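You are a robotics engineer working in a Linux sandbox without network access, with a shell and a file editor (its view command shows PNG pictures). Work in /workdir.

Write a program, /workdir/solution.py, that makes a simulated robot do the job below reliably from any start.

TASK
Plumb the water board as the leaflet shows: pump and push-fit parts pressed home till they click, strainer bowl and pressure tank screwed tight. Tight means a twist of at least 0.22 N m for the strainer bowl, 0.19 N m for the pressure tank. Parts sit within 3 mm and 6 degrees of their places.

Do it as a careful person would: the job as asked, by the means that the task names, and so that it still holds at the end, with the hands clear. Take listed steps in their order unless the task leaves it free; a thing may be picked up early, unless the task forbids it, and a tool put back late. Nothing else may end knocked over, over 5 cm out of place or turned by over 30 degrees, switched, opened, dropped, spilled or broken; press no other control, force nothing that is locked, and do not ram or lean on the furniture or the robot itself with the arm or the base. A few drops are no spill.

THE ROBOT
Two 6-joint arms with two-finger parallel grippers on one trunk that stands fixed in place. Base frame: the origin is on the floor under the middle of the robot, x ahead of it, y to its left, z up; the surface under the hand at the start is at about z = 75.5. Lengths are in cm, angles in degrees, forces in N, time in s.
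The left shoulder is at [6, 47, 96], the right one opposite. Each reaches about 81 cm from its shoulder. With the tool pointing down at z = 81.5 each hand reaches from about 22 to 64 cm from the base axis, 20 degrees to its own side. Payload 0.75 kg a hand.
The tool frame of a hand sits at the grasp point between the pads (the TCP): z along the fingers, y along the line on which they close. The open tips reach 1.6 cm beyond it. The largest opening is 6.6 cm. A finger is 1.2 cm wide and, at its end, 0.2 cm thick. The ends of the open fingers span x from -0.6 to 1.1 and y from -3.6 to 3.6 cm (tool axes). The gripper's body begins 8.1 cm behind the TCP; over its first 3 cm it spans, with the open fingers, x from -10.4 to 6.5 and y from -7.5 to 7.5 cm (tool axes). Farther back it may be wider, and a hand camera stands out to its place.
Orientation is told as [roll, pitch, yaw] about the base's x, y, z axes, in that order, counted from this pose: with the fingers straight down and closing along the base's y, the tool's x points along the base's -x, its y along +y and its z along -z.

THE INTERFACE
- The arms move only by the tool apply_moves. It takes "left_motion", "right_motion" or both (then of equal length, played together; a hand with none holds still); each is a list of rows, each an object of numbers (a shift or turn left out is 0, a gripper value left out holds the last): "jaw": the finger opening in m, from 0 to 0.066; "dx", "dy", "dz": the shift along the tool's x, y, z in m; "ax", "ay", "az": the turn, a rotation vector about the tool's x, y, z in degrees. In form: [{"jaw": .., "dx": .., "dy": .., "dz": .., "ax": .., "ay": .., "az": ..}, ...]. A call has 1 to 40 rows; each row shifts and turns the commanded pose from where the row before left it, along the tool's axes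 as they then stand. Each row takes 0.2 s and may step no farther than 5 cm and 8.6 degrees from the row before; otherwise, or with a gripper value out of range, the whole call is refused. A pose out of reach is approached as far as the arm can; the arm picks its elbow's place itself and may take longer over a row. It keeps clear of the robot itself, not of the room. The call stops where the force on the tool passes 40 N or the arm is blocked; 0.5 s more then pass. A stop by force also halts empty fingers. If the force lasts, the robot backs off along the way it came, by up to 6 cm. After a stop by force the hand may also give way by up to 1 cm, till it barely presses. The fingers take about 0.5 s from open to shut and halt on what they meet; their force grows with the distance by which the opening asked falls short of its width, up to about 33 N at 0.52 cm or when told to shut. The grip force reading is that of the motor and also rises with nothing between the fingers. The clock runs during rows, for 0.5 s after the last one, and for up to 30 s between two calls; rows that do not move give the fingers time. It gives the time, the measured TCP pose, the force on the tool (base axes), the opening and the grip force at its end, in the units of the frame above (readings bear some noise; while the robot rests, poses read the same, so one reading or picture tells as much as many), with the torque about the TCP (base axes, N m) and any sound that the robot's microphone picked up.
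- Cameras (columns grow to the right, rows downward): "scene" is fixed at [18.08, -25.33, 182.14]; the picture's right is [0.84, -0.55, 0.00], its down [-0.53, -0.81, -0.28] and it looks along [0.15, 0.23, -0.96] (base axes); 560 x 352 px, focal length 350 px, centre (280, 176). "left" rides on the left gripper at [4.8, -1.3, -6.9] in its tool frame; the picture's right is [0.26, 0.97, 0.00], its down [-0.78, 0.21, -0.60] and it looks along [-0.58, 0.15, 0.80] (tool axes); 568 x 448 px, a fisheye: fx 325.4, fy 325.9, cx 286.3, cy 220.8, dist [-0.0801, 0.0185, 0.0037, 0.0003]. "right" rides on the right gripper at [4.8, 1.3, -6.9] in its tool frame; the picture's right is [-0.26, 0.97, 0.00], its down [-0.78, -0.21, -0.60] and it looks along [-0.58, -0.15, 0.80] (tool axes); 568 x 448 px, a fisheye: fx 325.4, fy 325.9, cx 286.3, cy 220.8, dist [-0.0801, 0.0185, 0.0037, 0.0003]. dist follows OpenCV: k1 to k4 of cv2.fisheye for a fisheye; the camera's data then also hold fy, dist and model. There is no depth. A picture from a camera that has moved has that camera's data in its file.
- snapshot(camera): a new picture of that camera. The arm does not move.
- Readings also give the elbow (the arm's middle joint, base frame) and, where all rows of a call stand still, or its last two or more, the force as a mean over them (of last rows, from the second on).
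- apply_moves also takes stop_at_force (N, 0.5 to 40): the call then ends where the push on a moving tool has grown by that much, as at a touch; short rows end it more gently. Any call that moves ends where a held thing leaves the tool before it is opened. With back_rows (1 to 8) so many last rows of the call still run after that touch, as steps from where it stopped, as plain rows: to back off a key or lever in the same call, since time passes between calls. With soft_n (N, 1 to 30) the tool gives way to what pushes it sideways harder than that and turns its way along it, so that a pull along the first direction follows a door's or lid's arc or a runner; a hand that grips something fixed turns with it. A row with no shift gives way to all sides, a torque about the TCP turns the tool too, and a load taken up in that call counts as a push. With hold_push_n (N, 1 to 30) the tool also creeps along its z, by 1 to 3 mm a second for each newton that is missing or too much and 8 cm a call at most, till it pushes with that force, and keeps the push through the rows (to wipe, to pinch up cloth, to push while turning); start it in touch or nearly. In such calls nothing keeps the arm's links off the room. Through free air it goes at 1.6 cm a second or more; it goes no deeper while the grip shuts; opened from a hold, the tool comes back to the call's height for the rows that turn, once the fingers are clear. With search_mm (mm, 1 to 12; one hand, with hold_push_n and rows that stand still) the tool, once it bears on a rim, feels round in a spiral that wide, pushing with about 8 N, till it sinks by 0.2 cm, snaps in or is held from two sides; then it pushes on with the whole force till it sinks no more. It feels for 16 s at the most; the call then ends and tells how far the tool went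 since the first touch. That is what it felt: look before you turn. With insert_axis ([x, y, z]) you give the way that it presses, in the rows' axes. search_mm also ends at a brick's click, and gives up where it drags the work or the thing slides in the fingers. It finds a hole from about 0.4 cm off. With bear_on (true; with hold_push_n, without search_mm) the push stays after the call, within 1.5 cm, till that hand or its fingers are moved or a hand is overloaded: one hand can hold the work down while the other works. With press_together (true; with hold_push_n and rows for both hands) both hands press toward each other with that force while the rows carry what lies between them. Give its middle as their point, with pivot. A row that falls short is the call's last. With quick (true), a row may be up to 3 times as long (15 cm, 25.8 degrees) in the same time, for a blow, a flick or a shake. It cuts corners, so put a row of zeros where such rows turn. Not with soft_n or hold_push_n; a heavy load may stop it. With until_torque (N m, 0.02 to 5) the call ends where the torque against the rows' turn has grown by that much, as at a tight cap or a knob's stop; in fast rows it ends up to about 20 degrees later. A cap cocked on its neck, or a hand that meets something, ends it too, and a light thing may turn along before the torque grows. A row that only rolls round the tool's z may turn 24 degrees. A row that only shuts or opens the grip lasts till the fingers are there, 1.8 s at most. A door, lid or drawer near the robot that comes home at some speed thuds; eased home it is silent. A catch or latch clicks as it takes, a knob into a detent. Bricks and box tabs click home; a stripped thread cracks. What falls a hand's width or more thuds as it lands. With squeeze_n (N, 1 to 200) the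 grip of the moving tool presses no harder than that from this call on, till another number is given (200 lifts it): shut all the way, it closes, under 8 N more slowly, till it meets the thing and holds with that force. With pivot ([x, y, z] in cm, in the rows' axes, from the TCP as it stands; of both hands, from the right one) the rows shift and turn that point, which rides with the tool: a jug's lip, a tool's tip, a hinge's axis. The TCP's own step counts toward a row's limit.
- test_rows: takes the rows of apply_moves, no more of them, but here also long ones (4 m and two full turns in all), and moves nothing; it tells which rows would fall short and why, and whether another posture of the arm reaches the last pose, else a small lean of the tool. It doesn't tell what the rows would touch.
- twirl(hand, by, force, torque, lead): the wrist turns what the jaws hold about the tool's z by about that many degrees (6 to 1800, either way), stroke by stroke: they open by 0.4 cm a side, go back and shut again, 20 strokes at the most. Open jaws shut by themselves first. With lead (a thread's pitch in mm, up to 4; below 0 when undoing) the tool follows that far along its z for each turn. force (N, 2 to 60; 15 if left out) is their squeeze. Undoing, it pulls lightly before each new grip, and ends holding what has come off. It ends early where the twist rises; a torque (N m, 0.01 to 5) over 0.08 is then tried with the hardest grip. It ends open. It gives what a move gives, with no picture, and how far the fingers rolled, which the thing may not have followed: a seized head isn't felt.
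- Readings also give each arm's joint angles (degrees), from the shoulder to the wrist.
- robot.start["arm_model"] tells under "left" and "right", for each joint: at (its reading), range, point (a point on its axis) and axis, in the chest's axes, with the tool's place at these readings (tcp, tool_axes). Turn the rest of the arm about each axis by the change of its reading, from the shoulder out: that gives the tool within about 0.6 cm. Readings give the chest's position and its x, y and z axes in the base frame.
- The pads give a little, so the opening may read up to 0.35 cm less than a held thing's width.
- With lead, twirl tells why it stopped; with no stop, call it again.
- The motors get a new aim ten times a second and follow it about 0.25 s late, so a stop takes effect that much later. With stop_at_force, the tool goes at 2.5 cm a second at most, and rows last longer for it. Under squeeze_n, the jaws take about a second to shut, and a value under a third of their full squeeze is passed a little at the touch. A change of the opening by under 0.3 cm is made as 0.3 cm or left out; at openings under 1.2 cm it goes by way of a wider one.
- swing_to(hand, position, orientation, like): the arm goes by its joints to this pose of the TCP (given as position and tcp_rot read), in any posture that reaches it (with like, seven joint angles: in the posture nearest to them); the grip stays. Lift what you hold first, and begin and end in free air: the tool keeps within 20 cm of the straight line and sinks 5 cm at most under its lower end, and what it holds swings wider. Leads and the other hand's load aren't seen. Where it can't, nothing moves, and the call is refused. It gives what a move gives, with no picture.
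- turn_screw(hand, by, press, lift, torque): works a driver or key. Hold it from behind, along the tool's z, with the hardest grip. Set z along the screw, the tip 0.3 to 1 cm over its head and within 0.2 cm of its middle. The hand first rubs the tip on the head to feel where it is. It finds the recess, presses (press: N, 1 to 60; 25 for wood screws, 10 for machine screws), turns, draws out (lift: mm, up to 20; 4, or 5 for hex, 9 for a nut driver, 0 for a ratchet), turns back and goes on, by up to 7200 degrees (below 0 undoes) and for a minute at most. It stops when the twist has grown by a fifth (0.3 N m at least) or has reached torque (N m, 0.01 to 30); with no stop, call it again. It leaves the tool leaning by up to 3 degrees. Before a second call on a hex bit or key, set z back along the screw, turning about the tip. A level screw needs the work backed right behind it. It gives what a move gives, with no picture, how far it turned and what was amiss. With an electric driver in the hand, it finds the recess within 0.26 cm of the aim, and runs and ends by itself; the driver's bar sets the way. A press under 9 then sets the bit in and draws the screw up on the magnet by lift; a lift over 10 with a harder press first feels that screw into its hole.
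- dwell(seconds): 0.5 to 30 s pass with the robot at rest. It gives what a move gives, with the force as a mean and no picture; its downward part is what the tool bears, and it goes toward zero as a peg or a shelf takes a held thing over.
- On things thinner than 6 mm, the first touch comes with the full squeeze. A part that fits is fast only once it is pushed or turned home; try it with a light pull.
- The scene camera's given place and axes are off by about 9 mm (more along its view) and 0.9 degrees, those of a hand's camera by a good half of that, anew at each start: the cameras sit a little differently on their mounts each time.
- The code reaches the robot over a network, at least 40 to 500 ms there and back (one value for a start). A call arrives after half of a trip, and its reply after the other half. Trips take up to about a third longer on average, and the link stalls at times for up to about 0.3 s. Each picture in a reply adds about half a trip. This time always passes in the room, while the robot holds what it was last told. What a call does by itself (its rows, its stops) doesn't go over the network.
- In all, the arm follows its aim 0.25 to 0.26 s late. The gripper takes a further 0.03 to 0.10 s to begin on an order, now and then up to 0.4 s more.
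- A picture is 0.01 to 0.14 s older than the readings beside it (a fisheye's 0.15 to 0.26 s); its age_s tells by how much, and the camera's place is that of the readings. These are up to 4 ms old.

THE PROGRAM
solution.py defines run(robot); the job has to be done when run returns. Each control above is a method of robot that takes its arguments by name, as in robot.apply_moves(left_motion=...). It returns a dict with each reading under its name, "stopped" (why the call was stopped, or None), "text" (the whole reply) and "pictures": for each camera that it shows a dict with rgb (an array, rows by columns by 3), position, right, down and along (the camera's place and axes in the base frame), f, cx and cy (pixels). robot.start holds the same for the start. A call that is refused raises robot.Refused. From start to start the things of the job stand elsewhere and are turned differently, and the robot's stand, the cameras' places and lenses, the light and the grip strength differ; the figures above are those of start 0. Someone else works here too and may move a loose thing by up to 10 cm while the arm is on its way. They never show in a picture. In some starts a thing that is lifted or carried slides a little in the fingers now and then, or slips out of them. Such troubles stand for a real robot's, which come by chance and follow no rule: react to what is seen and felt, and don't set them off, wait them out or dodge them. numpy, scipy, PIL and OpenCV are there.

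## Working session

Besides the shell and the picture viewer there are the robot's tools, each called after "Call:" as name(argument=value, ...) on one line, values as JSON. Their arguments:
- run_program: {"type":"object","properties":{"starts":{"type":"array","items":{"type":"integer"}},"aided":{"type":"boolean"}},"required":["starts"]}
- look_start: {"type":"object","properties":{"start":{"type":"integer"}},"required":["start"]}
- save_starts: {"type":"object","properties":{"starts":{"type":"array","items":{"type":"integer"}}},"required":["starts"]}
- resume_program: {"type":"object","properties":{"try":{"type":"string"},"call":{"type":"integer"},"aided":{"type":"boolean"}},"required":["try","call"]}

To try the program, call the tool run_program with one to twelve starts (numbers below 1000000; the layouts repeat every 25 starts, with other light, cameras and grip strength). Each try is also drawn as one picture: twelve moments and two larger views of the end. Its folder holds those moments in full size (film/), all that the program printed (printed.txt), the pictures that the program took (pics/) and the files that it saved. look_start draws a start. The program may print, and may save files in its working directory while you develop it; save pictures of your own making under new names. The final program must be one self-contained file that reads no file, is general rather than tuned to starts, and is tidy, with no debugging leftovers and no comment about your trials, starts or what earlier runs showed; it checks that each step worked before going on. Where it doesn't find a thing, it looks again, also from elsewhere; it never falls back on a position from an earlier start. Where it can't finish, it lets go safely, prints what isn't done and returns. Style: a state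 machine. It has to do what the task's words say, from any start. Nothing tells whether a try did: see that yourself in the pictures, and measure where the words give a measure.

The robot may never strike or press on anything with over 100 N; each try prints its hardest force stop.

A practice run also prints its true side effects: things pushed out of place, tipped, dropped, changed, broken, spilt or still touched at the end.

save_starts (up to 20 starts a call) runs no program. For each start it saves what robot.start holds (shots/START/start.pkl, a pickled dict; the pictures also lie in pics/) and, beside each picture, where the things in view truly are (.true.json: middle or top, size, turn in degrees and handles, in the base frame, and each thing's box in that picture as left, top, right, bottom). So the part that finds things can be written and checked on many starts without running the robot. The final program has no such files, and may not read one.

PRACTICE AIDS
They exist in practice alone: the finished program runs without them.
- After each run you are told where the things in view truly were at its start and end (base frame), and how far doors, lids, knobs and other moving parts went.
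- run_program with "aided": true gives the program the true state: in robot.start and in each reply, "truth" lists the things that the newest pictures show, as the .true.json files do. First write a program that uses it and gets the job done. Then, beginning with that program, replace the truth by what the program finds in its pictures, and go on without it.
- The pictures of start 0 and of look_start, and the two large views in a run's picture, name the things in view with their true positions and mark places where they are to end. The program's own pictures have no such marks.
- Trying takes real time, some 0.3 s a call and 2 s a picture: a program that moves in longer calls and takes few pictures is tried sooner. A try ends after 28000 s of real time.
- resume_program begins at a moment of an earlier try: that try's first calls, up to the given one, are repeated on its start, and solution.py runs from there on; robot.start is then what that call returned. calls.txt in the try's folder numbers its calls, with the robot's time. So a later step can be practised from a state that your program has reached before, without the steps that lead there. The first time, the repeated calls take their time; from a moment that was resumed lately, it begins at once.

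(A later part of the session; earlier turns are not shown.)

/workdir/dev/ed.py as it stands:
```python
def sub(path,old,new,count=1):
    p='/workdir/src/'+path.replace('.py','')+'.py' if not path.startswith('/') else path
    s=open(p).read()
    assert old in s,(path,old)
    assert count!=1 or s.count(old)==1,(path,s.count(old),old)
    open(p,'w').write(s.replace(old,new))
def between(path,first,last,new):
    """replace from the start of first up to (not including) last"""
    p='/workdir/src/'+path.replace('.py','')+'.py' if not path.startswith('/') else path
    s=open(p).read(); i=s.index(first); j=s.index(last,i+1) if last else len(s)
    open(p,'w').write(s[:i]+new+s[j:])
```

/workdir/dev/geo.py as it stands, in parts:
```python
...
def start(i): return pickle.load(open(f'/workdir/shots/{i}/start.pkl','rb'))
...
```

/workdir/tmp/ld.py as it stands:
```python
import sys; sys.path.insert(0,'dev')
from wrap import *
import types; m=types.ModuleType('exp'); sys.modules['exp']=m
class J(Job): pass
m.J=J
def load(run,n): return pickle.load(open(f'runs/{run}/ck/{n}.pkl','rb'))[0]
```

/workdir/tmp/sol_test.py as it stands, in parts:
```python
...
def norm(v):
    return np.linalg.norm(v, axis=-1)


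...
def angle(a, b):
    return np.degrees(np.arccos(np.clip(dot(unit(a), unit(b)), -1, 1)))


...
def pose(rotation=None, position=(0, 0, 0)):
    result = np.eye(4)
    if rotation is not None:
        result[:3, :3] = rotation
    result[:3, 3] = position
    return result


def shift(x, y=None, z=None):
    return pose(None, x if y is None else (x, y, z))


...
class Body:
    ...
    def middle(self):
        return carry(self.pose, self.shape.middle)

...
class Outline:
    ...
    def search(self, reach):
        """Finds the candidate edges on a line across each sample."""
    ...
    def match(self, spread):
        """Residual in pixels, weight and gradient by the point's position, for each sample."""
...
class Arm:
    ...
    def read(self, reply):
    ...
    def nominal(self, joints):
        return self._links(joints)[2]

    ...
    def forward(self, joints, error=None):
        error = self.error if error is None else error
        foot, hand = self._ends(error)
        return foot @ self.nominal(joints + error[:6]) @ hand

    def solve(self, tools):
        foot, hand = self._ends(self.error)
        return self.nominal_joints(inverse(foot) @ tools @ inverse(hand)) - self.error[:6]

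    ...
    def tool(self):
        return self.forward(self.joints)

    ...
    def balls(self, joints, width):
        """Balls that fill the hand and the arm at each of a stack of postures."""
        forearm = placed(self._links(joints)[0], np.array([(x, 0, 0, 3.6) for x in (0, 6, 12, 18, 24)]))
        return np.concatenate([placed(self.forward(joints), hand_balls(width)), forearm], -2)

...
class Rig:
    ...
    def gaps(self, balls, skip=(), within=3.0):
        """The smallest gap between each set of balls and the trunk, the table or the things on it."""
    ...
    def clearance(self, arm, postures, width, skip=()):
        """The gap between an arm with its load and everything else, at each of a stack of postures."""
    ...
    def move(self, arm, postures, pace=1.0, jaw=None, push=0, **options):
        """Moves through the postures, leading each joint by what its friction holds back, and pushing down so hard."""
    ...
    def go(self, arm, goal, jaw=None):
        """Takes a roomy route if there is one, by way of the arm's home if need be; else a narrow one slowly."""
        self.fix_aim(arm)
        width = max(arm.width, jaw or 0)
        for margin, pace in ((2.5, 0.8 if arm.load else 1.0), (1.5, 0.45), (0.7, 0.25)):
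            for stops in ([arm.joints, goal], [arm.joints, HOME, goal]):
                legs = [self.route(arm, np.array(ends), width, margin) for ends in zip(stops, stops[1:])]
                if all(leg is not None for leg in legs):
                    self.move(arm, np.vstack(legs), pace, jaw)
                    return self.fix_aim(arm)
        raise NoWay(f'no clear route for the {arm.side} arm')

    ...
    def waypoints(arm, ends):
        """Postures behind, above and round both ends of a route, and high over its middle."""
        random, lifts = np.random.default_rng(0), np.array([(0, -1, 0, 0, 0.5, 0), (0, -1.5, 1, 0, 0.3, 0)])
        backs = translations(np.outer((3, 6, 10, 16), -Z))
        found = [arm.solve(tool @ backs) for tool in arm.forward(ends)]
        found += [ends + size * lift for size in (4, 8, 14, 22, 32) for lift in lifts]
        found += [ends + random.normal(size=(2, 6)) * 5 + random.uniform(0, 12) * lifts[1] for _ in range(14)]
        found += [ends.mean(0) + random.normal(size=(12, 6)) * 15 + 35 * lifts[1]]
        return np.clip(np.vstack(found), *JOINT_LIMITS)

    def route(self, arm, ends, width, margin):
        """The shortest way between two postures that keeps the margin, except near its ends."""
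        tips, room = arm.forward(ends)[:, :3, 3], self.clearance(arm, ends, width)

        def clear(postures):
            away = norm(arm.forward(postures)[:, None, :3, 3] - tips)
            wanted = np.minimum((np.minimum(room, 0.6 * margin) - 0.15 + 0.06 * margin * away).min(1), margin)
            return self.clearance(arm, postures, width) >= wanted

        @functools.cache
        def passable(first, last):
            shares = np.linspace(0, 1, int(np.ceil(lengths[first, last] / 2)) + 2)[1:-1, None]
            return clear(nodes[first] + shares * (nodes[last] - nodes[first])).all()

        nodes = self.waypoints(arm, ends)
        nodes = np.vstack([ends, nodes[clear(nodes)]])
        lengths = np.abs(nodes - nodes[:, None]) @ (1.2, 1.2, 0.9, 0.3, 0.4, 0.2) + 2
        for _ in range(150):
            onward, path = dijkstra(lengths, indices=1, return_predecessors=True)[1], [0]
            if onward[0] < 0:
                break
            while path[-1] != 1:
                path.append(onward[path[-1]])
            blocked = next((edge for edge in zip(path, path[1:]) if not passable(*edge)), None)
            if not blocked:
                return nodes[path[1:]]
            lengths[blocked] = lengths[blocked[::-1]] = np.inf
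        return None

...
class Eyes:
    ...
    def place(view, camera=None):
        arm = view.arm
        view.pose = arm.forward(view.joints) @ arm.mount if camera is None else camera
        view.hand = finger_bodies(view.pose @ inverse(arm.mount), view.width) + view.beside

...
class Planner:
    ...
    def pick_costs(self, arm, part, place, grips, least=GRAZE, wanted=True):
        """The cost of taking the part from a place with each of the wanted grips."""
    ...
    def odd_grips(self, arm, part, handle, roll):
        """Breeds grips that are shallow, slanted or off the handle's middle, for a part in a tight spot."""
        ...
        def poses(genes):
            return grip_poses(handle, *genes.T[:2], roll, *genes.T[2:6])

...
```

```bash
cd /workdir && python3 tmp/w.py 047 218 487 540 'anchor|creep|sink|settle' | head -50; python3 tmp/w.py 047 217 305 400 'anchor|creep|sink|settle' | head -50; cat dev/exp.py
```

```text
491 tried .48 h=.44 [.22 -.10] t-.6,-2.0 F12,-5,-0 Tz1.51 w=5.46
491 == done tank
493 == choose tank
493 == pick stop
493 take left h(0, 0, 1.65) d3.3 u2 r0.8 at=[71.36 16.12 74.90] tilt=90.00
496 spot .44 n=15 ste=-.0,.0,12.1,-.6,.1,-.2 pic=104 err=[.43 -.66 -.20] tilt 90.0/90
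498 spot .01 n=0 ste=-.0,.0,2.3,.1,-.0,.1 pic=105 err=[-6.24 -7.79 -.08] tilt 90.0/90
498 TROUBLE stop is not in its place
498 == recover stop
503 == locate stop
513 located [77.92 23.03 74.83]
513 == pick stop
513 TROUBLE no grip on stop is in reach
513 == recover stop
514 == locate stop
525 located [78.06 22.95 74.90]
525 == pick stop
525 TROUBLE no grip on stop is in reach
525 == recover stop
526 == locate stop
536 located [78.10 22.92 74.90]
536 == pick stop
536 TROUBLE no grip on stop is in reach
536 == recover stop
537 == locate stop
311 spot .71 n=117 ste=-.5,1.2,-.2,-.1,.0,.1 pic=92 err=[.12 -.15 .07] tilt 1.1/1
312 over 1 h=2.02 [.06 -.09] t0.2,.2 F-11,14,2 Tz0.02 w=1.02
315 touch h=1.71 [.04 -.12] t0.2,.2 F-1,1,9 Tz0.05 w=1.02
315 == enter long link
316 dipped h=1.06 [-.14 .04] t0.2,.3 F5,-6,4 Tz0.01 w=1.02
318 spot .71 n=105 ste=-1.1,.1,-.5,.0,-.1,-.0 pic=95 err=[.10 -.10 .05] tilt .9/2
318 seen h=1.02 [-.14 .01] t-.9,.2 F5,-6,4 Tz0.01 w=1.02
318 == press long link
320 F9 h=.27 [.04 .02] t-.1,-.2 F-7,11,13 Tz-.07 w=1.02
321 F16 h=.26 [.02 .02] t-.1,-.0 F-6,9,22 Tz-.17 w=1.02
322 F22 h=.12 [.05 .03] t-.1,-.1 F1,3,30 Tz0.02 w=1.02 s=snap
323 == done long link
325 == choose long link
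325 == pick tank
325 take right h(0, 0, .45) d1.56 u2 r0.1 at=[77.91 -34.40 76.79] tilt=90.08
327 spot .79 n=69 ste=.0,.0,.4,-.2,.1,-.0 pic=96 err=[.14 -.01 -.04] tilt 90.1/90
329 spot .64 n=53 ste=.1,.0,-.6,.0,-.0,-.0 pic=97 err=[.10 -.07 -.07] tilt 90.2/90
336 gripped miss=[-.04 .13 .24 -.04 .02 .02] width=1.47 wanted=1.56 lean=88.88 tilt=43.13 q=14.3,65.1,48.7,4.7,19.5,85.6
336 == lift tank
337 == inspect tank
338 spot .78 n=30 ste=-2.9,-.7,-3.8,.4,-.1,-.3 pic=98 err=[.06 -.05 -.05] tilt 87.4/87
338 way lay 25.07 lean=83.95 w=1.44
338 == set_down tank
339 TROUBLE right arm stopped in row 9 (right hand): held thing left tool; commanded pose is now measured one
339 == recover tank
346 == locate tank
356 == survey tank
397 == choose tank
397 == pick tank
397 TROUBLE tank has not been seen
397 == recover tank
397 == locate tank
from wrap import *
import wrap as W, traceback
class J(Job):
    def step(self,state):
        try: nxt=Job.step(self,state)
        except Exception as e:
            trace('CRASH',traceback.format_exc()[-500:].replace('\n',' | ')); self.trouble=Trouble('crash'); self.part.setbacks+=3
            if state==self.finish or self.board.pose is None: return None
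            nxt=self.recover if self.part.setbacks<=S.PATIENCE else self.finish
        if nxt==self.finish and not all(p.fitted for p in self.parts) and self.board.pose is not None:
            part=self.part; trace('SKIP',part.name,truth_of(self,part.name.split()[-1]))
            try: self.finish()
            except Exception: trace('CRASH',traceback.format_exc()[-500:].replace('\n',' | '))
            if any(a.load for a in self.rig.arms): return None
            part.fitted=True
            if part.pose is None or part.middle[2]>88: part.pose=shift(0,200,0)
            for p in self.parts:
                if part.name=='pump' and 'link' in p.name or p.name==part.name.replace('riser','valve'): p.fitted=True; p.pose=p.pose if p.pose is not None else shift(0,200,0)
            return self.choose
        return nxt
S.print=lambda *a:None
def run(robot):
    job,state=begin(robot,J); state=getattr(job,state)
    while state:
        W.enter(job,state); state=job.step(state)
```

```bash
cd /workdir && cat src/30_parts.py; ls runs/047_start218/pics | tail -150 | tr '\n' ' ' | cut -c1-600
```

```text
# ---------------------------------------------------------------- the things of the job

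WOOD, PALE_WOOD, PLY_EDGE, HOLE = (195, 150, 95), (235, 200, 130), (150, 115, 60), (95, 70, 40)
BROWN, WHITE, PAPER = (98, 72, 58), (222, 212, 196), (185, 172, 152)
GREY, DARK_GREY, BLACK, BORE = (150, 147, 138), (85, 82, 75), (40, 37, 33), (80, 70, 58)
SKY, AZURE, BRASS, YELLOW = (80, 130, 180), (58, 100, 155), (150, 98, 22), (230, 195, 60)
CLEAR, VEIL, MESH, RUBBER, STEEL = (180, 162, 125), (141, 137, 125), (125, 100, 72), (222, 80, 50), (170, 158, 138)
PAINTS = {'blue': (52, 70, 122), 'red': (160, 44, 30), 'green': (58, 100, 43)}

TABLE, BOARD_TOP, RACK_TOP = 74.0, 75.5, 76.2
MANIFOLD_X, PORT_TOP = 7.5, 4.0
PORTS = {'blue': 17.0, 'red': 11.8, 'green': 6.6, 'link': 1.0, 'gauge': -4.2, 'tank': -11.5, 'stop': -17.8}
CRADLE, STRAINER, OUTLET = (-4.5, -3.5), (-7.0, 16.0), (-9.0, 10.0)


def hexagon(x, y, z0, z1, radius, colour, cap=None):
    corners = np.radians(np.arange(0, 360, 60))
    return Hull([(x + radius * np.cos(t), y + radius * np.sin(t), z) for t in corners for z in (z0, z1)], colour, cap)


def patch(x, y, z, half_x, half_y, colour):
    return box((x - half_x, x + half_x), (y - half_y, y + half_y), (z - 0.3, z + 0.01), colour)


def socket(x, y, foot, top, colour, collet=SKY):
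    """An upright push-fit socket with its coloured collet."""
    return [upright(x, y, foot, top - 0.04, 1.09, colour, rims=(0, 1), trust=0.5),
            upright(x, y, top - 0.3, top, 0.96, collet, rims=(0, 1), trust=2),
            upright(x, y, top - 0.1, top + 0.01, 0.6, min(colour, BORE), rims=(0, 1), trust=2)]


def board_shape():
    x, (cx, cy), (sx, sy) = MANIFOLD_X, CRADLE, STRAINER
    solids = [box((-12.5, 12.5), (-20.5, 20.5), (-1.5, 0), PLY_EDGE, BROWN, trust=0.3),
              Rod((x, -19.3, 1.3), (x, 18.8, 1.3), 1.1, WHITE, trust=0.5),
              hexagon(x, PORTS['tank'], 3.0, 4.08, 1.44, (150, 90, 15), (250, 200, 90)),
              hexagon(x, PORTS['tank'], 3.8, 4.09, 0.89, (90, 50, 10)),
              upright(x, PORTS['tank'], 1.3, 3.0, 1.15, (120, 75, 15), rims=(0, 0), trust=0.5),
              upright(sx, sy, 0, 2.22, 2.7, BLACK, (48, 45, 40)),
              upright(sx, sy, 2.22, 3.48, 1.92, BLACK, (52, 49, 44), rims=(0, 1)),
              upright(sx, sy, 3.4, 3.49, 1.38, (28, 26, 24), rims=(0, 1)),
              Rod((sx, sy, 1.3), (*OUTLET, 1.3), 0.75, BLACK, rims=(0, 0), trust=0.3),
              Rod((sx, sy, 1.3), (sx, sy + 4.4, 1.3), 0.8, BLACK, trust=0)]
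    solids += socket(*OUTLET, 0, PORT_TOP, BLACK)
    for name, y in PORTS.items():
        if name != 'tank':
            solids += socket(x, y, 1.3, PORT_TOP, WHITE)
    for y in (14.4, 3.8, -7.8):
        solids += [Rod((x, y - 0.5, 1.3), (x, y + 0.5, 1.3), 1.17, (115, 112, 105)),
                   box((x - 2, x + 2), (y - 0.5, y + 0.5), (0, 0.25), DARK_GREY, trust=0)]
    for k in (-1, 1):
        solids += [box((cx + k * 2.41, cx + k * 3.01), (cy - 6.62, cy + 6.62), (0, 0.8), DARK_GREY, GREY),
                   box((cx - 3.01, cx + 3.01), (cy + k * 6.02, cy + k * 6.62), (0, 0.8), DARK_GREY, GREY),
                   patch(cx + k, -7.5, 0.02, 0.41, 0.41, (210, 140, 30))]
        solids += [upright(k * 11.3, y, 0, 0.1, 0.4, (200, 195, 185), rims=(0, 1)) for y in (-19.3, 19.3)]
    return Shape(solids, 0.4)


def stand_shape(half_x, half_y, holes, extras=()):
    """A parts board with its square holes."""
    plate = box((-half_x, half_x), (-half_y, half_y), (TABLE - RACK_TOP, 0), (190, 155, 90), PALE_WOOD, trust=0.5)
    return Shape([plate, *extras] + [patch(x, y, 0, half, half, HOLE) for x, y, half in holes], 0.4)


def rack_shape():
    holes = [(-4.5, -5.5, 1.24), (-4.5, 6, 0.64), (-11.5, -4.5, 0.64)] + [(3.5, y, 0.64) for y in (-5.2, 0, 5.2)]
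    extras = [box((-7.5, -1.5), (0.1, 0.9), (0, 0.8), WOOD, trust=0), upright(-4.5, 0.5, 0.8, 1.6, 0.4, WOOD, trust=0)]
    return stand_shape(15.5, 8.5, holes, extras)


def holder_shape():
    return stand_shape(9.5, 8, [(-6, 4.5, 0.65), (-6, -4.5, 0.65), (-0.5, 4.5, 0.65), (7, 4.5, 0.65), (4, -4, 0.84)])


def leaflet_shape():
    return Shape([Hull([(x, y, z) for y in (-21, 21) for x, z in ((0, 0), (14, 26.5), (19.3, 0))], PAPER)], 1.0)


def wall_shape():
    """The corner of the room that juts into the table, in the board's frame."""
    return Shape([box((26.7, 70), (-100, -40.6), (-1.5, 120), PAPER, trust=-1)])


def pump_shape():
    head = [(k * (2.58 - inset), y, z) for k in (-1, 1) for inset, z in ((0, 1.2), (0, 5.95), (0.45, 6.4))
            for y in (2.0 + inset, 7.07 - inset)]
    return Shape([box((-2.33, 2.33), (-5.9, 5.9), (0, 0.8), BLACK, trust=0.5),
                  Rod((0, -7.0, 3.68), (0, 2.0, 3.68), 2.44, BLACK),
                  Rod((0, -7.5, 3.68), (0, -7.0, 3.68), 2.14, GREY, trust=0.5),
                  Rod((0, 7.07, 3.68), (0, 8.0, 3.68), 1.4, BLACK, trust=0.5),
                  Hull(head, AZURE, trust=0.4), patch(0, 4.57, 6.4, 0.81, 1.81, WHITE),
                  Rod((-4.5, 4.5, 1.7), (4.5, 4.5, 1.7), 0.8, BLACK, trust=0),
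                  *socket(-4.5, 4.5, 1.0, 3.96, BLACK), *socket(4.5, 4.5, 1.0, 3.96, BLACK)])


def link_shape(span, colour):
    solids = [Rod((0, -span / 2, 4.05), (0, span / 2, 4.05), 0.58, colour, rims=(0, 0))]
    for k in (-1, 1):
        y = k * span / 2
        solids += [upright(0, y, 0, 1.73, 0.58, colour, rims=(1, 0)), upright(0, y, 1.73, 4.8, 1.03, WHITE),
                   Rod((0, y, 4.05), (0, y - k * 2.26, 4.05), 1.03, WHITE, rims=(0, 1)),
                   upright(0, y, 4.8, 5.1, 1.03, WHITE, end_radius=0.75, rims=(0, 1), trust=0.5)]
    return Shape(solids, 0.25)


def tank_shape():
    return Shape([upright(0, 0, 0, 1.06, 0.78, BRASS, rims=(1, 0)), upright(0, 0, 1.06, 1.84, 1.37, BRASS, trust=0.1),
                  upright(0, 0, 1.84, 3.33, 1.1, AZURE, end_radius=2.79, trust=0.5),
                  upright(0, 0, 3.33, 5.77, 2.79, AZURE, rims=(0, 0)), upright(0, 0, 5.77, 8.81, 2.79, WHITE),
                  upright(0, 0, 8.81, 10.49, 2.79, AZURE, rims=(0, 1)),
                  upright(0, 0, 10.49, 11.06, 2.79, AZURE, end_radius=2.52, rims=(0, 1), trust=0.5),
                  upright(0, 0, 11.06, 12.3, 2.52, AZURE, end_radius=0.6, rims=(0, 0), trust=0.5),
                  upright(0, 0, 12.3, 13.4, 0.42, BLACK)])


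def gauge_shape():
    return Shape([upright(0, 0, 0, 0.15, 0.45, BRASS, end_radius=0.58, rims=(1, 0)),
                  upright(0, 0, 0.15, 1.9, 0.58, BRASS, rims=(0, 0), trust=2),
                  upright(0, 0, 1.9, 2.5, 0.85, BRASS, trust=0.1),
                  upright(0, 0, 2.5, 2.7, 1.9, STEEL, end_radius=2.1, rims=(0, 1), trust=0.2),
                  upright(0, 0, 2.7, 4.55, 2.1, STEEL, rims=(0, 1), trust=0.2),
                  upright(0, 0, 4.55, 4.69, 2.1, STEEL, end_radius=1.95, rims=(0, 0), trust=0.2),
                  upright(0, 0, 4.6, 4.71, 1.9, (235, 228, 215), rims=(0, 1))], 0.25)


def stop_shape():
    return Shape([upright(0, 0, 0, 1.73, 0.59, YELLOW, rims=(1, 0)), upright(0, 0, 1.73, 3.15, 0.9, YELLOW),
                  upright(0, 0, 3.15, 3.3, 0.9, YELLOW, end_radius=0.72, rims=(0, 1))], 0.15)


def screen_shape():
    return Shape([upright(0, 0, 0, 0.22, 1.2, (160, 140, 115), trust=0.2),
                  upright(0, 0, 0.22, 3.78, 1.1, MESH, rims=(0, 0), trust=0.5), upright(0, 0, 3.78, 4, 1.2, WHITE),
                  upright(0, 0, 3.9, 4.01, 0.91, (110, 90, 68), rims=(0, 1))], 0.2)


def ring_shape():
    points = [(2.32 * np.cos(t), 2.32 * np.sin(t), 0.2) for t in np.radians(np.arange(0, 361, 18))]
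    return Shape([Rod(a, b, 0.2, RUBBER, rims=(0, 0)) for a, b in zip(points, points[1:])], 0.35)


def bowl_shape():
    return Shape([upright(0, 0, 0, 1.6, 2.56, CLEAR), upright(0, 0, 1.6, 4.3, 2.35, CLEAR),
                  upright(0, 0, 4.3, 4.8, 2.35, CLEAR, end_radius=1.9, rims=(0, 1))], clear=True)


def riser_shape(colour):
    return Shape([upright(0, 0, 0, 6.2, 0.59, colour),
                  upright(0, 0, 6.1, 6.21, 0.42, tuple(0.27 * c for c in colour), rims=(0, 1))], 0.2)


def valve_shape(colour):
    return Shape([*socket(0, 0, 0, 5.59, WHITE, tuple(0.8 * c + 50 for c in colour)),
                  Rod((0, 0, 2.85), (-1.7, 0, 2.85), 0.72, colour, rims=(0, 0), trust=0.5),
                  Rod((-1.97, -1.4, 2.85), (-1.97, 1.4, 2.85), 0.38, colour)], 0.2)
644_left.json 644_left.png 646_left.json 646_left.png 649_left.json 649_left.png 651_left.json 651_left.png 653_left.json 653_left.png 656_left.json 656_left.png 658_left.json 658_left.png 662_left.json 662_left.png 664_left.json 664_left.png 666_left.json 666_left.png 668_left.json 668_left.png 670_left.json 670_left.png 673_left.json 673_left.png 675_left.json 675_left.png 677_left.json 677_left.png 679_left.json 679_left.png 681_left.json 681_left.png 685_left.json 685_left.png 687_left.json 687_left.png 689_left.json 689_left.png 691_left.json 691_left.png 693_left.json 693_left.png 697_le
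```

```bash
cd /workdir && python3 tmp/w.py 047 217 334 346 'anchor|creep|sink|settle' 1 | head -40; grep -n "^33[7-9]\|^340" runs/047_start217/calls.txt | cut -c1-300; ls runs/047_start217/ck | sort -n | awk -F. '$1>320 && $1<420' | tr '\n' ' '; ls runs/047_start217/film
```

```text
334 >r 3 nudge/creep q14,64,50,6,19,84 a-q -0.0,-0.6,-0.5,-0.7,-0.3,0.9
335 >r 2 nudge/creep q14,65,49,6,19,85 a-q 0.2,-0.5,-0.7,-0.1,-0.1,0.2
336 >r 2 take/pick q14,65,49,5,20,86 a-q -0.0,-0.6,-0.4,0.8,-0.3,-0.8
336 gripped miss=[-.04 .13 .24 -.04 .02 .02] width=1.47 wanted=1.56 lean=88.88 tilt=43.13 q=14.3,65.1,48.7,4.7,19.5,85.6
336 == lift tank
337 >r 23 line/lift q14,60,50,4,22,86 a-q -0.0,-3.5,-0.5,-0.5,0.3,0.3
337 == inspect tank
338 spot .78 n=30 ste=-2.9,-.7,-3.8,.4,-.1,-.3 pic=98 err=[.06 -.05 -.05] tilt 87.4/87
338 way lay 25.07 lean=83.95 w=1.44
338 == set_down tank
339 >r 21 go/travel q14,26,72,4,29,86 a-q -19.6,-12.4,47.6,1.2,21.5,-35.5 STOP
339 TROUBLE right arm stopped in row 9 (right hand): held thing left tool; commanded pose is now measured one
339 == recover tank
340 >r 2 holding/recover q14,26,72,4,29,86 a-q 0.0,-2.1,-0.5,-0.2,-0.6,0.2 ?
342 >l 13 go/park q10,-26,115,-0,70,-0 a-q -0.2,-1.5,0.2,0.2,0.1,0.4
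343 >r 2 let_go/withdraw q14,26,72,4,29,86 a-q 0.0,-2.1,-0.4,0.0,-0.7,0.2 ?
344 >r 8 line/let_go q14,21,78,4,29,86 a-q -0.2,-3.6,-0.1,-0.0,-0.1,-0.2 ?
346 >r 13 go/park q10,-26,115,0,70,-0 a-q 0.1,-1.2,-0.1,-0.3,0.2,0.3
346 == locate tank
337:337 624.8 s apply_moves
338:338 625.0 s snapshot
339:339 629.4 s apply_moves
340:340 630.5 s apply_moves
323.pkl 325.pkl 336.pkl 337.pkl 338.pkl 339.pkl 346.pkl 356.pkl 397.pkl 407.pkl 00_0s.png
01_46s.png
02_134s.png
03_223s.png
04_357s.png
05_544s.png
06_839s.png
07_1042s.png
08_1298s.png
09_1631s.png
10_2019s.png
11_2414s.png
```

```bash
cd /workdir && cat > tmp/f1.py <<'E'
import sys; sys.path.insert(0,'tmp')
from ld import *
job=load('047_start218',513); p=job.part; pl=job.planner
print(p.name,p.middle,p.pose[:3,2], [ (b.name,b.pose[:3,3].round(1)) for b in job.rig.bodies if b.name in('leaflet','board','rack')])
arm=job.rig.left; arm.tried=[]
print(arm.error.round(2))
for h in p.handles:
  for roll in (0,180):
    g=pl.odd_grips(arm,p,h,roll)
    if not len(g.poses): print('none'); continue
    c=pl.pick_costs(arm,p,p.pose,g,-3)
    k=c.argmin(); t=p.pose@g.poses[k]; q=arm.solve(t)
    print(h.middle,roll,len(c),np.isfinite(g.costs).sum(),round(c[k],1),q.round(0),'gap',job.rig.gaps(arm.balls(q,g.openings[k]),[p]).round(2),'pitch',angle(t[:3,2],-Z).round(0))
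E
python3 tmp/f1.py; python3 - <<'E'
import pickle
s=pickle.load(open('/workdir/shots/0/start.pkl','rb'))
for j in s['arm_model']['left']['joints'] if 'joints' in s['arm_model']['left'] else [s['arm_model']['left']]: print(j)
E
```

```text
stop [77.92 23.03 74.83] [-0.62 -0.78  0.04] [('board', array([ 48.2, -15.5,  75.5])), ('rack', array([47.2, 17.6, 76.2])), ('leaflet', array([ 74.6, -14.1,  74.1]))]
[-0.44 -0.23 -0.08  3.38 -2.2   1.38 -0.06  0.26  0.22 -0.33  0.45  0.03  0.01 -0.06  0.04 -0.01]
none
none
none
none
none
none
{'at': [24.04, -12.75, 0.0, 97.73, -0.01, 95.53, 23.98], 'range': [[-175.0, 175.0], [-104.0, 70.0], [0.0, 0.0], [2.0, 178.0], [-175.0, 175.0], [-105.0, 126.0], [-175.0, 175.0]], 'point': [[6.0, 47.0, -4.8], [6.0, 47.0, 0.0], [6.0, 47.0, 0.0], [5.26, 47.33, 30.57], [23.45, 39.21, 32.32], [32.55, 35.16, 33.2], [32.46, 35.2, 22.73]], 'axis': [[0.0, 0.0, -1.0], [0.4074, 0.9132, 0.0], [0.0, 0.0, 0.0], [0.4074, 0.9132, 0.0], [-0.9097, 0.4059, -0.0875], [0.4074, 0.9133, 0.0003], [0.008, -0.0039, 1.0]], 'slides': [False, False, False, False, False, False, False], 'tcp': [32.4, 35.23, 13.23], 'tool_axes': [[-1.0, 0.0002, 0.0072], [0.0002, 1.0, 0.0039], [-0.0072, 0.0039, -1.0]]}
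```

```bash
cd /workdir && cat > tmp/slips.py <<'E'
import sys,glob,json,re; sys.path.insert(0,'tmp')
from ld import *
job=load('047_start218',513)
for d in sorted(glob.glob('runs/0[34]*_start*')):
    try: log=open(d+'/log.txt').read().split('\n'); aims={r[0]:r for r in map(json.loads,open(d+'/aims.txt'))}
    except Exception: continue
    part=''
    for i,l in enumerate(log):
        m=re.match(r' *(\d+) == (\S+) (.*?) t=',l)
        if m: state,part=m[2],m[3]
        if 'TROUBLE' in l and 'held thing' in l:
            n=int(l.split()[0]); r=aims.get(n)
            if not r: continue
            arm=job.rig.left if r[1][0]=='l' else job.rig.right
            q=np.array(r[4][:2]+r[4][3:]); t=arm.nominal(q)[:3,3]
            nxt=next((x for x in log[i:] if re.search('located|TROUBLE.*(seen|reach)|== judge| take ',x)),'')
            at=re.search(r'(located |at=)\[([^]]*)\]',nxt)
            dist=np.linalg.norm(np.array(at[2].split(),float)[:2]-t[:2]).round(0) if at else nxt[:50]
            print(d[5:],n,part,state,re.search(r'row \d+',l)[0] if 'row' in l else '',r[2],t.round(0),dist)
E
python3 tmp/slips.py
```

```text
035_start15 1014  lift row 10 10 [44. 33. 79.] 
035_start15 1016  lift row 7 12 [44. 33. 79.] 
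035_start15 1018  lift row 8 13 [45. 33. 79.] 
035_start15 1020  lift row 9 23 [45. 33. 80.] 
035_start17 1021  screw row 6 14 [45. 32. 80.] 
035_start18 1021  screw row 3 3 [43. 18. 80.] 
035_start19 1018  screw row 3 3 [45. 37. 80.] 
038_start12 1243 bowl screw row 35 40 [34. 14. 82.] 3.0
038_start15 1190 bowl screw row 38 40 [38. 13. 82.] 4.0
040_start24 609 gauge dip row 7 10 [ 54. -17.  84.] 19.0
041_start17 647 gauge set_down row 1 6 [52.  8. 85.] 1.0
041_start20 204 short link hand_over row 5 12 [ 56. -10.  89.] 10.0
047_start210 284 long link lift row 6 17 [ 37. -11.  80.] 2.0
047_start217 339 tank set_down row 9 21 [ 68. -30. 104.]  397 TROUBLE the tank has not been seen 
```

```bash
cd /workdir && cat > tmp/f2.py <<'E'
import sys; sys.path.insert(0,'tmp')
from ld import *
job=load('047_start217',338); p=job.part; rig=job.rig; arm=job.arm
print(job.way.kind, job.way.place[:3,3], job.way.place[:3,2],arm.joints.round(0), p.pose[:3,2].round(2), arm.tool[:3,:3].round(2))
goal=arm.solve(shift(0,0,HOVER)@job.way.place@arm.grip)
for margin in (2.5,1.5,0.7):
    r=rig.route(arm,np.array([arm.joints,goal]),arm.width,margin)
    if r is not None: print(margin,r.round(0),arm.forward(r)[:,:3,3].round(0))
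ps=arm.joints+np.linspace(0,1,11)[:,None]*(goal-arm.joints)
print(rig.clearance(arm,ps,arm.width).round(1)); print(arm.forward(ps)[:,:3,3].round(0).T)
E
python3 tmp/f2.py; grep -h "take.*diameter=1.56\|take.*diameter=0.84" runs/0[34]*/log.txt | wc -l; grep -l "take.*diameter=1.56\|take.*diameter=0.84" runs/0[34]*/log.txt
```

```text
lay [ 38.84 -48.35  76.79] [ 0.5  -0.87  0.  ] [14. 60. 50.  4. 22. 87.] [ 0.18 -0.98  0.05] [[-0.27  0.64  0.72]
 [ 0.96  0.17  0.21]
 [ 0.02  0.75 -0.66]]
2.5 [[ 19.  53.  59.   9.  27.  90.]
 [ 14.  27.  72.   4.  29.  87.]
 [ -5.  17. 119.   6.  50.  51.]] [[ 70. -23.  84.]
 [ 68. -30. 103.]
 [ 39. -49.  82.]]
1.5 [[ 15.  44.  63.   5.  23.  88.]
 [ -5.  17. 119.   6.  50.  51.]] [[ 72. -28.  92.]
 [ 39. -49.  82.]]
0.7 [[ 14.  39.  64.   4.  26.  87.]
 [ -5.  17. 119.   6.  50.  51.]] [[ 72. -29.  96.]
 [ 39. -49.  82.]]
[1.2 0.9 1.5 1.3 1.1 0.8 0.7 1.8 2.8 2.9 3. ]
[[ 75.  73.  71.  68.  65.  61.  57.  53.  49.  44.  39.]
 [-28. -31. -34. -37. -39. -42. -44. -45. -47. -48. -49.]
 [ 82.  82.  81.  81.  81.  81.  81.  81.  81.  81.  82.]]
0
```

```bash
cd /workdir && grep -n "== .* long link" runs/047_start212/log.txt | awk '{print $2,$4}' | tr '\n' ' ' | cut -c1-700; echo; python3 tmp/w.py 047 212 255 400 'anchor|creep|sink|settle|spot|==|touch' | head -90
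```

```text
271 pick 281 lift 282 inspect 283 align 288 dip 299 enter 302 dip 316 enter 319 dip 333 enter 336 dip 346 enter 349 dip 358 enter 361 dip 371 enter 374 dip 393 enter 396 dip 413 enter 416 dip 426 enter 429 dip 430 recover 432 lift 433 inspect 434 align 438 dip 455 enter 458 dip 474 enter 477 dip 489 enter 492 dip 503 enter 506 dip 517 enter 520 dip 535 enter 538 dip 553 enter 556 dip 570 enter 573 dip 587 enter 591 press 595 done 597 choose 

259 over 1 h=2.05 [.01 -.04] t0.0,.3 F-9,11,2 Tz-.02 w=1.06
263 dipped h=.87 [-.07 .00] t0.1,.5 F4,-5,4 Tz0.00 w=1.02
265 seen h=.80 [-.05 -.02] t-.9,.2 F4,-5,4 Tz0.00 w=1.02
267 F9 h=.30 [-.06 .06] t0.0,.3 F-9,12,14 Tz0.02 w=1.02
268 F16 h=.18 [.03 -.02] t-.2,-.1 F6,-7,21 Tz-.18 w=1.02 s=snap
271 take right h(0, 0, 4.05) d1.16 u0 r0 at=[43.54 -32.23 77.43] tilt=.02
281 gripped miss=[.05 -.21 -.05 .09 .03 .02] width=1.02 wanted=1.16 lean=22.27 tilt=22.50 q=28.9,37.1,91.8,-16.9,70.0,125.0
283 way fix 2.29 lean=23.22 w=1.02
295 over 1 h=2.17 [.05 .08] t-.0,-.1 F1,1,4 Tz0.00 w=1.02
300 dipped h=1.85 [.16 .03] t-.2,-.2 F6,9,14 Tz0.00 w=1.02
301 dipped h=1.85 [.16 .04] t0.1,-.1 F5,10,16 Tz-.15 w=1.02
302 dipped h=1.85 [.16 .04] t0.1,-.2 F5,8,13 Tz-.16 w=1.02
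313 over 2 h=1.97 [.00 .02] t-.4,.2 F-5,-10,1 Tz0.01 w=1.02
317 dipped h=1.76 [.03 .02] t-.1,-.0 F4,6,14 Tz-.05 w=1.02
318 dipped h=1.61 [-.01 -.12] t-.1,.1 F-2,-6,12 Tz-.01 w=1.02
319 dipped h=1.59 [-.02 -.13] t-.2,.1 F-1,-4,15 Tz-.05 w=1.02
320 drawn 3 h=2.44 [.28 .31] t0.6,-.4 F2,4,-6 Tz-.02 w=1.02
330 over 3 h=1.99 [.04 .04] t-.4,-.0 F2,2,4 Tz-.06 w=1.02
334 dipped h=1.91 [.23 .19] t0.4,-.4 F5,12,11 Tz-.06 w=1.02
335 dipped h=1.91 [.19 .14] t0.3,-.3 F1,2,10 Tz0.05 w=1.02
336 dipped h=1.91 [.14 .05] t0.1,-.2 F-2,-4,10 Tz0.12 w=1.02
342 over 4 h=2.17 [-.02 .15] t0.1,-.0 F3,3,5 Tz-.09 w=1.02
347 dipped h=1.82 [.11 .18] t0.1,-.3 F4,8,13 Tz-.08 w=1.02
348 dipped h=1.82 [.10 .18] t0.2,-.3 F7,13,15 Tz-.07 w=1.02
349 dipped h=1.82 [.10 .18] t0.3,-.3 F6,11,15 Tz-.10 w=1.02
355 over 5 h=2.17 [.03 .03] t0.1,.3 F2,3,4 Tz-.11 w=1.02
359 dipped h=1.87 [.15 .01] t0.3,-.2 F2,8,14 Tz-.17 w=1.02
360 dipped h=1.88 [.15 .01] t0.3,-.4 F4,7,14 Tz-.06 w=1.02
361 dipped h=1.88 [.14 -.00] t0.3,-.4 F3,6,13 Tz-.11 w=1.02
368 over 6 h=1.96 [.14 .18] t-.2,.1 F-8,-15,1 Tz0.03 w=1.02
372 dipped h=1.80 [.30 .31] t0.1,-.4 F4,9,13 Tz-.02 w=1.02
373 dipped h=1.80 [.30 .32] t0.4,-.4 F3,9,14 Tz-.13 w=1.02
374 dipped h=1.80 [.30 .33] t0.5,-.5 F6,15,14 Tz-.09 w=1.02
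375 drawn 3 h=2.35 [.48 .60] t1.1,-.9 F-0,1,-7 Tz-.02 w=1.02
388 over 7 h=1.96 [-.23 -.05] t-.6,.2 F-1,-2,2 Tz0.09 w=1.02
394 dipped h=1.07 [.22 -.49] t-.5,.1 F4,3,12 Tz-.19 w=.96
396 seen h=1.26 [-.11 -.14] t4.8,7.4 F4,3,12 Tz-.19 w=.96
397 drawn 3 h=1.56 [-.25 -.04] t4.9,7.4 F-3,-6,-7 Tz0.05 w=.96
398 drawn 5 h=1.70 [-.19 .03] t5.0,7.2 F-3,-7,-9 Tz0.12 w=.96
399 drawn 8 h=3.39 [.15 .78] t6.8,6.2 F0,2,-7 Tz-.01 w=.96
```

```bash
cd /workdir && python3 tmp/w.py 047 212 284 302 'xxx' 1 | head -70;  python3 tmp/w.py 047 212 319 336 'xxx' 1 | head -70
```

```text
284 >l 13 go/park q10,-26,115,0,70,-0 a-q 0.2,-1.4,-0.1,-0.2,0.4,0.4
285 >r 33 go/travel q63,39,70,-3,47,-29 a-q -0.1,-0.5,-0.4,0.0,-0.2,-0.1
286 >l 13 go/travel q86,29,92,-46,76,77 a-q 0.1,-0.1,-1.0,-0.4,0.1,0.1
288 anchor .75 n=202 pic=78
288 anchor .62 n=177 pic=79
288 spot .69 n=130 ste=.3,.4,.0,-.0,.0,-.0 pic=80 err=[.04 .17 .03] tilt .6/1
288 == dip long link
289 >r 6 line/hover q63,41,71,-4,45,-28 a-q 0.0,-0.3,0.1,0.3,-0.4,-0.2
289 settle miss=[-.11 .09 -.10] tilt=.29 str=.1,1.4,.3,.3,-.5,-.0 tri=-.1,.0,-.1,-.0,.2,-.2
291 >l 26 go/travel q19,44,82,53,84,-83 a-q 0.2,-0.3,-0.7,0.4,0.4,-0.1
293 anchor .75 n=163 pic=81
293 anchor .62 n=96 pic=82
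293 spot .68 n=111 ste=-.2,.7,.2,-.1,-.0,-.0 pic=83 err=[-.02 .15 .05] tilt .9/1
294 >r 2 line/dip q63,41,71,-5,44,-27 a-q 0.0,-0.5,0.0,0.0,-0.5,0.2
294 settle miss=[-.03 -.02 -.49] tilt=.28 str=.1,1.2,.3,.0,-.6,.3 tri=-.1,.0,-.1,-.0,.2,-.2
295 >r 2 nudge/settle q63,42,72,-5,43,-27 a-q -0.0,-0.3,-0.1,0.1,-0.1,0.1
295 settle miss=[-.01 .01 -.08] tilt=.19 str=.1,1.4,.2,.1,-.2,.2 tri=-.1,.1,-.1,.0,.2,-.1
295 over 1 h=2.17 [.05 .08] t-.0,-.1 F1,1,4 Tz0.00 w=1.02
296 >r 2 dip/step q63,42,72,-5,43,-27 a-q -0.1,-0.4,-0.3,0.1,0.1,-0.2
296 sink left=.40 str=.0,1.3,-.0,.1,-.0,-.1
297 >r 2 dip/step q63,42,72,-5,43,-27 a-q -0.1,-0.1,-0.3,0.3,0.1,-0.3
297 sink left=.37 str=-.0,1.6,-.0,.3,-.0,-.2
298 >r 2 dip/step q63,42,71,-5,44,-27 a-q -0.1,0.1,-0.2,0.3,-0.0,-0.3
298 sink left=.37 str=-.0,1.9,.1,.3,-.1,-.2
299 >r 2 dip/step q63,42,71,-5,44,-27 a-q -0.1,0.4,-0.1,0.2,-0.0,-0.1
299 sink left=.37 str=.0,2.1,.2,.2,-.1,.0
299 touch h=1.87 [.09 -.00] t-.4,-.1 F-7,-14,8 Tz0.02 w=1.02
299 == enter long link
300 >r 2 enter/step q63,42,71,-6,43,-26 a-q -0.1,-0.1,0.7,0.7,-0.3,-0.6
300 dipped h=1.85 [.16 .03] t-.2,-.2 F6,9,14 Tz0.00 w=1.02
301 >r 3 enter/step q63,42,72,-5,43,-27 a-q -0.1,0.6,0.6,0.3,0.1,-0.5
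301 dipped h=1.85 [.16 .04] t0.1,-.1 F5,10,16 Tz-.15 w=1.02
302 >r 2 enter/step q63,42,72,-5,43,-27 a-q 0.1,0.6,0.6,0.3,0.6,-0.4
302 dipped h=1.85 [.16 .04] t0.1,-.2 F5,8,13 Tz-.16 w=1.02
302 == dip long link
319 >r 2 enter/step q64,42,72,-6,43,-25 a-q -0.1,0.7,0.5,0.6,-0.5,-0.7
319 dipped h=1.59 [-.02 -.13] t-.2,.1 F-1,-4,15 Tz-.05 w=1.02
319 == dip long link
320 >r 11 draw_out/dip q64,42,71,-7,43,-25 a-q -0.1,-3.3,0.3,0.4,-1.0,-0.4
320 drawn 3 h=2.44 [.28 .31] t0.6,-.4 F2,4,-6 Tz-.02 w=1.02
321 >r 3 line/hover q64,41,71,-6,44,-26 a-q -0.1,-3.1,0.4,0.5,-0.3,-0.5
321 settle miss=[-.06 -.01 -.07] tilt=.10 str=.0,-1.3,.5,.2,.0,-.2 tri=-.1,.0,.1,.3,-.2,-.2
323 >l 28 go/travel q19,44,82,53,84,-83 a-q 0.1,-0.3,-0.7,0.4,0.5,-0.1
325 anchor .71 n=167 pic=87
325 anchor .63 n=103 pic=88
325 spot .68 n=114 ste=.6,2.8,.4,-.2,.0,.1 pic=89 err=[-.00 .07 .10] tilt 2.8/1
326 >r 10 line/dip q65,42,71,-11,43,-22 a-q 0.0,-0.7,0.7,-0.2,-1.0,0.2
326 settle miss=[.01 -.17 -.22] tilt=.23 str=.1,1.1,.9,-.5,-.7,.5 tri=-.1,.0,.1,.3,-.2,-.2
327 >r 1 nudge/settle q65,42,71,-11,43,-22 a-q 0.0,-0.7,0.6,-0.1,-0.8,0.2
327 settle miss=[.02 -.14 -.17] tilt=.26 str=.1,1.1,.6,-.3,-.5,.4 tri=-.1,.0,.2,.2,-.3,-.2
328 >r 1 nudge/settle q65,42,72,-11,43,-22 a-q 0.0,-0.7,0.6,-0.2,-0.7,0.3
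328 settle miss=[.03 -.14 -.13] tilt=.26 str=.1,1.1,.5,-.3,-.3,.4 tri=-.1,.0,.3,.1,-.3,-.1
329 >r 1 nudge/settle q65,42,72,-11,43,-22 a-q 0.0,-0.7,0.6,-0.3,-0.8,0.4
329 settle miss=[.04 -.13 -.10] tilt=.28 str=.1,1.1,.5,-.3,-.3,.4 tri=-.1,.0,.4,-.0,-.3,.0
330 >r 1 nudge/settle q65,42,72,-12,43,-22 a-q -0.1,-0.8,0.4,0.3,-0.6,-0.0
330 settle miss=[.01 .05 .09] tilt=.44 str=.1,1.0,.2,.2,-.2,.0 tri=-.1,.0,.3,.1,-.3,-.1
330 over 3 h=1.99 [.04 .04] t-.4,-.0 F2,2,4 Tz-.06 w=1.02
331 >r 3 dip/step q65,42,72,-12,43,-22 a-q -0.1,-0.2,0.0,0.3,-0.2,-0.2
331 sink left=.43 str=-.0,1.6,-.1,.2,.2,-.1
332 >r 2 dip/step q65,42,72,-12,43,-21 a-q -0.1,0.1,0.1,0.4,-0.2,-0.3
332 sink left=.43 str=-.0,1.8,-.0,.3,.2,-.2
333 >r 2 dip/step q65,42,72,-12,43,-21 a-q -0.1,0.3,0.1,0.4,-0.2,-0.3
333 sink left=.42 str=-.0,2.1,-.0,.3,.2,-.2
333 touch h=1.92 [.10 .07] t-.4,-.2 F-1,-4,10 Tz-.04 w=1.02
333 == enter long link
334 >r 2 enter/step q65,42,72,-12,42,-21 a-q -0.2,-0.1,0.9,0.6,-0.2,-0.4
334 dipped h=1.91 [.23 .19] t0.4,-.4 F5,12,11 Tz-.06 w=1.02
335 >r 3 enter/step q65,42,72,-12,42,-22 a-q 0.1,0.6,1.0,0.5,0.5,-0.1
335 dipped h=1.91 [.19 .14] t0.3,-.3 F1,2,10 Tz0.05 w=1.02
336 >r 2 enter/step q65,42,72,-11,42,-22 a-q 0.1,0.6,1.0,0.4,0.2,0.2
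336 dipped h=1.91 [.14 .05] t0.1,-.2 F-2,-4,10 Tz0.12 w=1.02
336 == dip long link
```

```bash
cd /workdir && cp -r src tmp/src_bak_047 && python3 - <<'E'
import sys; sys.path.insert(0,'dev')
from ed import *
sub('55_rig','''        """Postures behind, above and round both ends of a route, and high over its middle."""''','''        """Postures behind, above and round both ends of a route, and over the way between them."""''')
sub('55_rig','''        found += [ends.mean(0) + random.normal(size=(12, 6)) * 15 + 35 * lifts[1]]
''','''        found += [ends.mean(0) + random.normal(size=(12, 6)) * 15 + 35 * lifts[1]]
        found += [arm.solve(shift(0, 0, height) @ arm.forward(np.linspace(*ends, 5)[1:-1])) for height in (6, 11)]
''')
sub('55_rig','''        """The shortest way between two postures that keeps the margin, except near its ends."""''','''        """The shortest way between two postures that keeps the margin, except near its ends.

        A load is kept low, so that it doesn't fall far if it slips.
        """''')
sub('55_rig','''        lengths = np.abs(nodes - nodes[:, None]) @ (1.2, 1.2, 0.9, 0.3, 0.4, 0.2) + 2
''','''        heights = np.maximum(arm.forward(nodes)[:, 2, 3] - max(*tips[:, 2], TABLE + 17), 0) * bool(arm.load)
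        lengths = np.abs(nodes - nodes[:, None]) @ (1.2, 1.2, 0.9, 0.3, 0.4, 0.2) + 2 + heights + heights[:, None]
''')
sub('55_rig','''        width = max(arm.width, jaw or 0)
        for margin, pace in ((2.5, 0.8 if arm.load else 1.0), (1.5, 0.45), (0.7, 0.25)):''','''        width, brisk = max(arm.width, jaw or 0), 1.0 if not arm.load else 0.4 if arm.handle.use == SHIFT else 0.8
        for margin, pace in ((2.5, brisk), (1.5, 0.45), (0.7, 0.25)):''')
sub('55_rig','''self.move(arm, np.vstack(legs), pace, jaw)''','''self.move(arm, np.vstack(legs), min(pace, brisk), jaw)''')
E
python3 tmp/f2.py
```

```text
lay [ 38.84 -48.35  76.79] [ 0.5  -0.87  0.  ] [14. 60. 50.  4. 22. 87.] [ 0.18 -0.98  0.05] [[-0.27  0.64  0.72]
 [ 0.96  0.17  0.21]
 [ 0.02  0.75 -0.66]]
2.5 [[ 19.  53.  59.   9.  27.  90.]
 [  5.  33.  82.   4.  44.  70.]
 [ -5.  17. 119.   6.  50.  51.]] [[ 70. -23.  84.]
 [ 61. -42.  87.]
 [ 39. -49.  82.]]
1.5 [[ 15.  44.  63.   5.  23.  88.]
 [ -5.  17. 119.   6.  50.  51.]] [[ 72. -28.  92.]
 [ 39. -49.  82.]]
0.7 [[ 14.  48.  58.   4.  25.  87.]
 [ -5.  17. 119.   6.  50.  51.]] [[ 74. -29.  90.]
 [ 39. -49.  82.]]
[1.2 0.9 1.5 1.3 1.1 0.8 0.7 1.8 2.8 2.9 3. ]
[[ 75.  73.  71.  68.  65.  61.  57.  53.  49.  44.  39.]
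 [-28. -31. -34. -37. -39. -42. -44. -45. -47. -48. -49.]
 [ 82.  82.  81.  81.  81.  81.  81.  81.  81.  81.  82.]]
```

```bash
cd /workdir && cat tmp/dp.py; python3 tmp/dp.py 047 | cut -c1-170; python3 tmp/dp.py 042 | cut -c1-170
```

```text
import sys,re,glob,collections
# dips needed per part
for run in sys.argv[1:]:
    D=collections.defaultdict(list)
    for d in sorted(glob.glob(f'runs/{run}_start*')):
        c=collections.Counter(); part=None
        for l in open(d+'/log.txt'):
            m=re.match(r' *\d+ == (\w+) (.*) t=',l)
            if m: part=m[2]
            elif re.match(r' *\d+ over ',l): c[part]+=1
        for p,n in c.items(): D[p].append(n)
    for p,v in D.items(): print(run,f'{p:12s}',' '.join(map(str,v)))
047 pump         1 1 1 1 1 1 1 1 1 1 1 1
047 screen       2 1 1 1 1 1 1 1 1 1 1 1
047 bowl         1 1 1 1 1 1 1 1 1 1 1 1
047 short link   1 1 2 1 1 1 1 1 1 1 1 1
047 long link    1 18 1 2 1 1 1 1 2 12 1 1
047 tank         1 1 1 2 1 1 1 1 2 1 1
047 stop         1 2 1 1 1 1 1 1 1 1 1
047 gauge        1 1 1 1 1 1 1 2 1 1 1 3
047 green riser  1 1 1 1 1 1 1 1 1 1 1 1
047 red riser    1 1 1 1 1 1 1 1 1 1 1 1
047 blue riser   1 1 1 2 1 1 1 1 1 1 1 1
047 green valve  1 1 1 1 1 1 1 1 1 2 1 2
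047 red valve    1 1 1 1 1 1 1 1 1 1 1 1
047 blue valve   1 1 1 1 1 1 1 1 1 1 1 1
042 pump         1 1 1 2 2 1 1 1 1 1 1 1
042 screen       1 1 1 1 1 1 1 1 1 1 1 1
042 bowl         1 1 1 1 1 1 1 1 1 1 1 1
042 short link   1 1 2 1 1 1 1 1 1 1 1 1
042 long link    1 1 3 1 1 1 3 2 1 1 4 1
042 tank         1 2 1 2 1 1 1 1 2 1 1 1
042 stop         1 1 1 4 1 1 1 1 1 1 1 1
042 gauge        1 1 1 2 1 20 1 1 1 1 1 1
042 green riser  1 2 1 1 1 1 1 1 1 1 1 1
042 red riser    1 1 1 1 1 1 1 1 1 1 1 1
042 blue riser   1 1 1 1 1 1 1 1 1 1 1 1
042 green valve  1 1 1 1 1 1 1 1 1 1 1 1
042 red valve    1 1 1 1 1 1 1 1 1 1 1 1
042 blue valve   1 1 1 1 1 1 1 1 1 1 1 1
```

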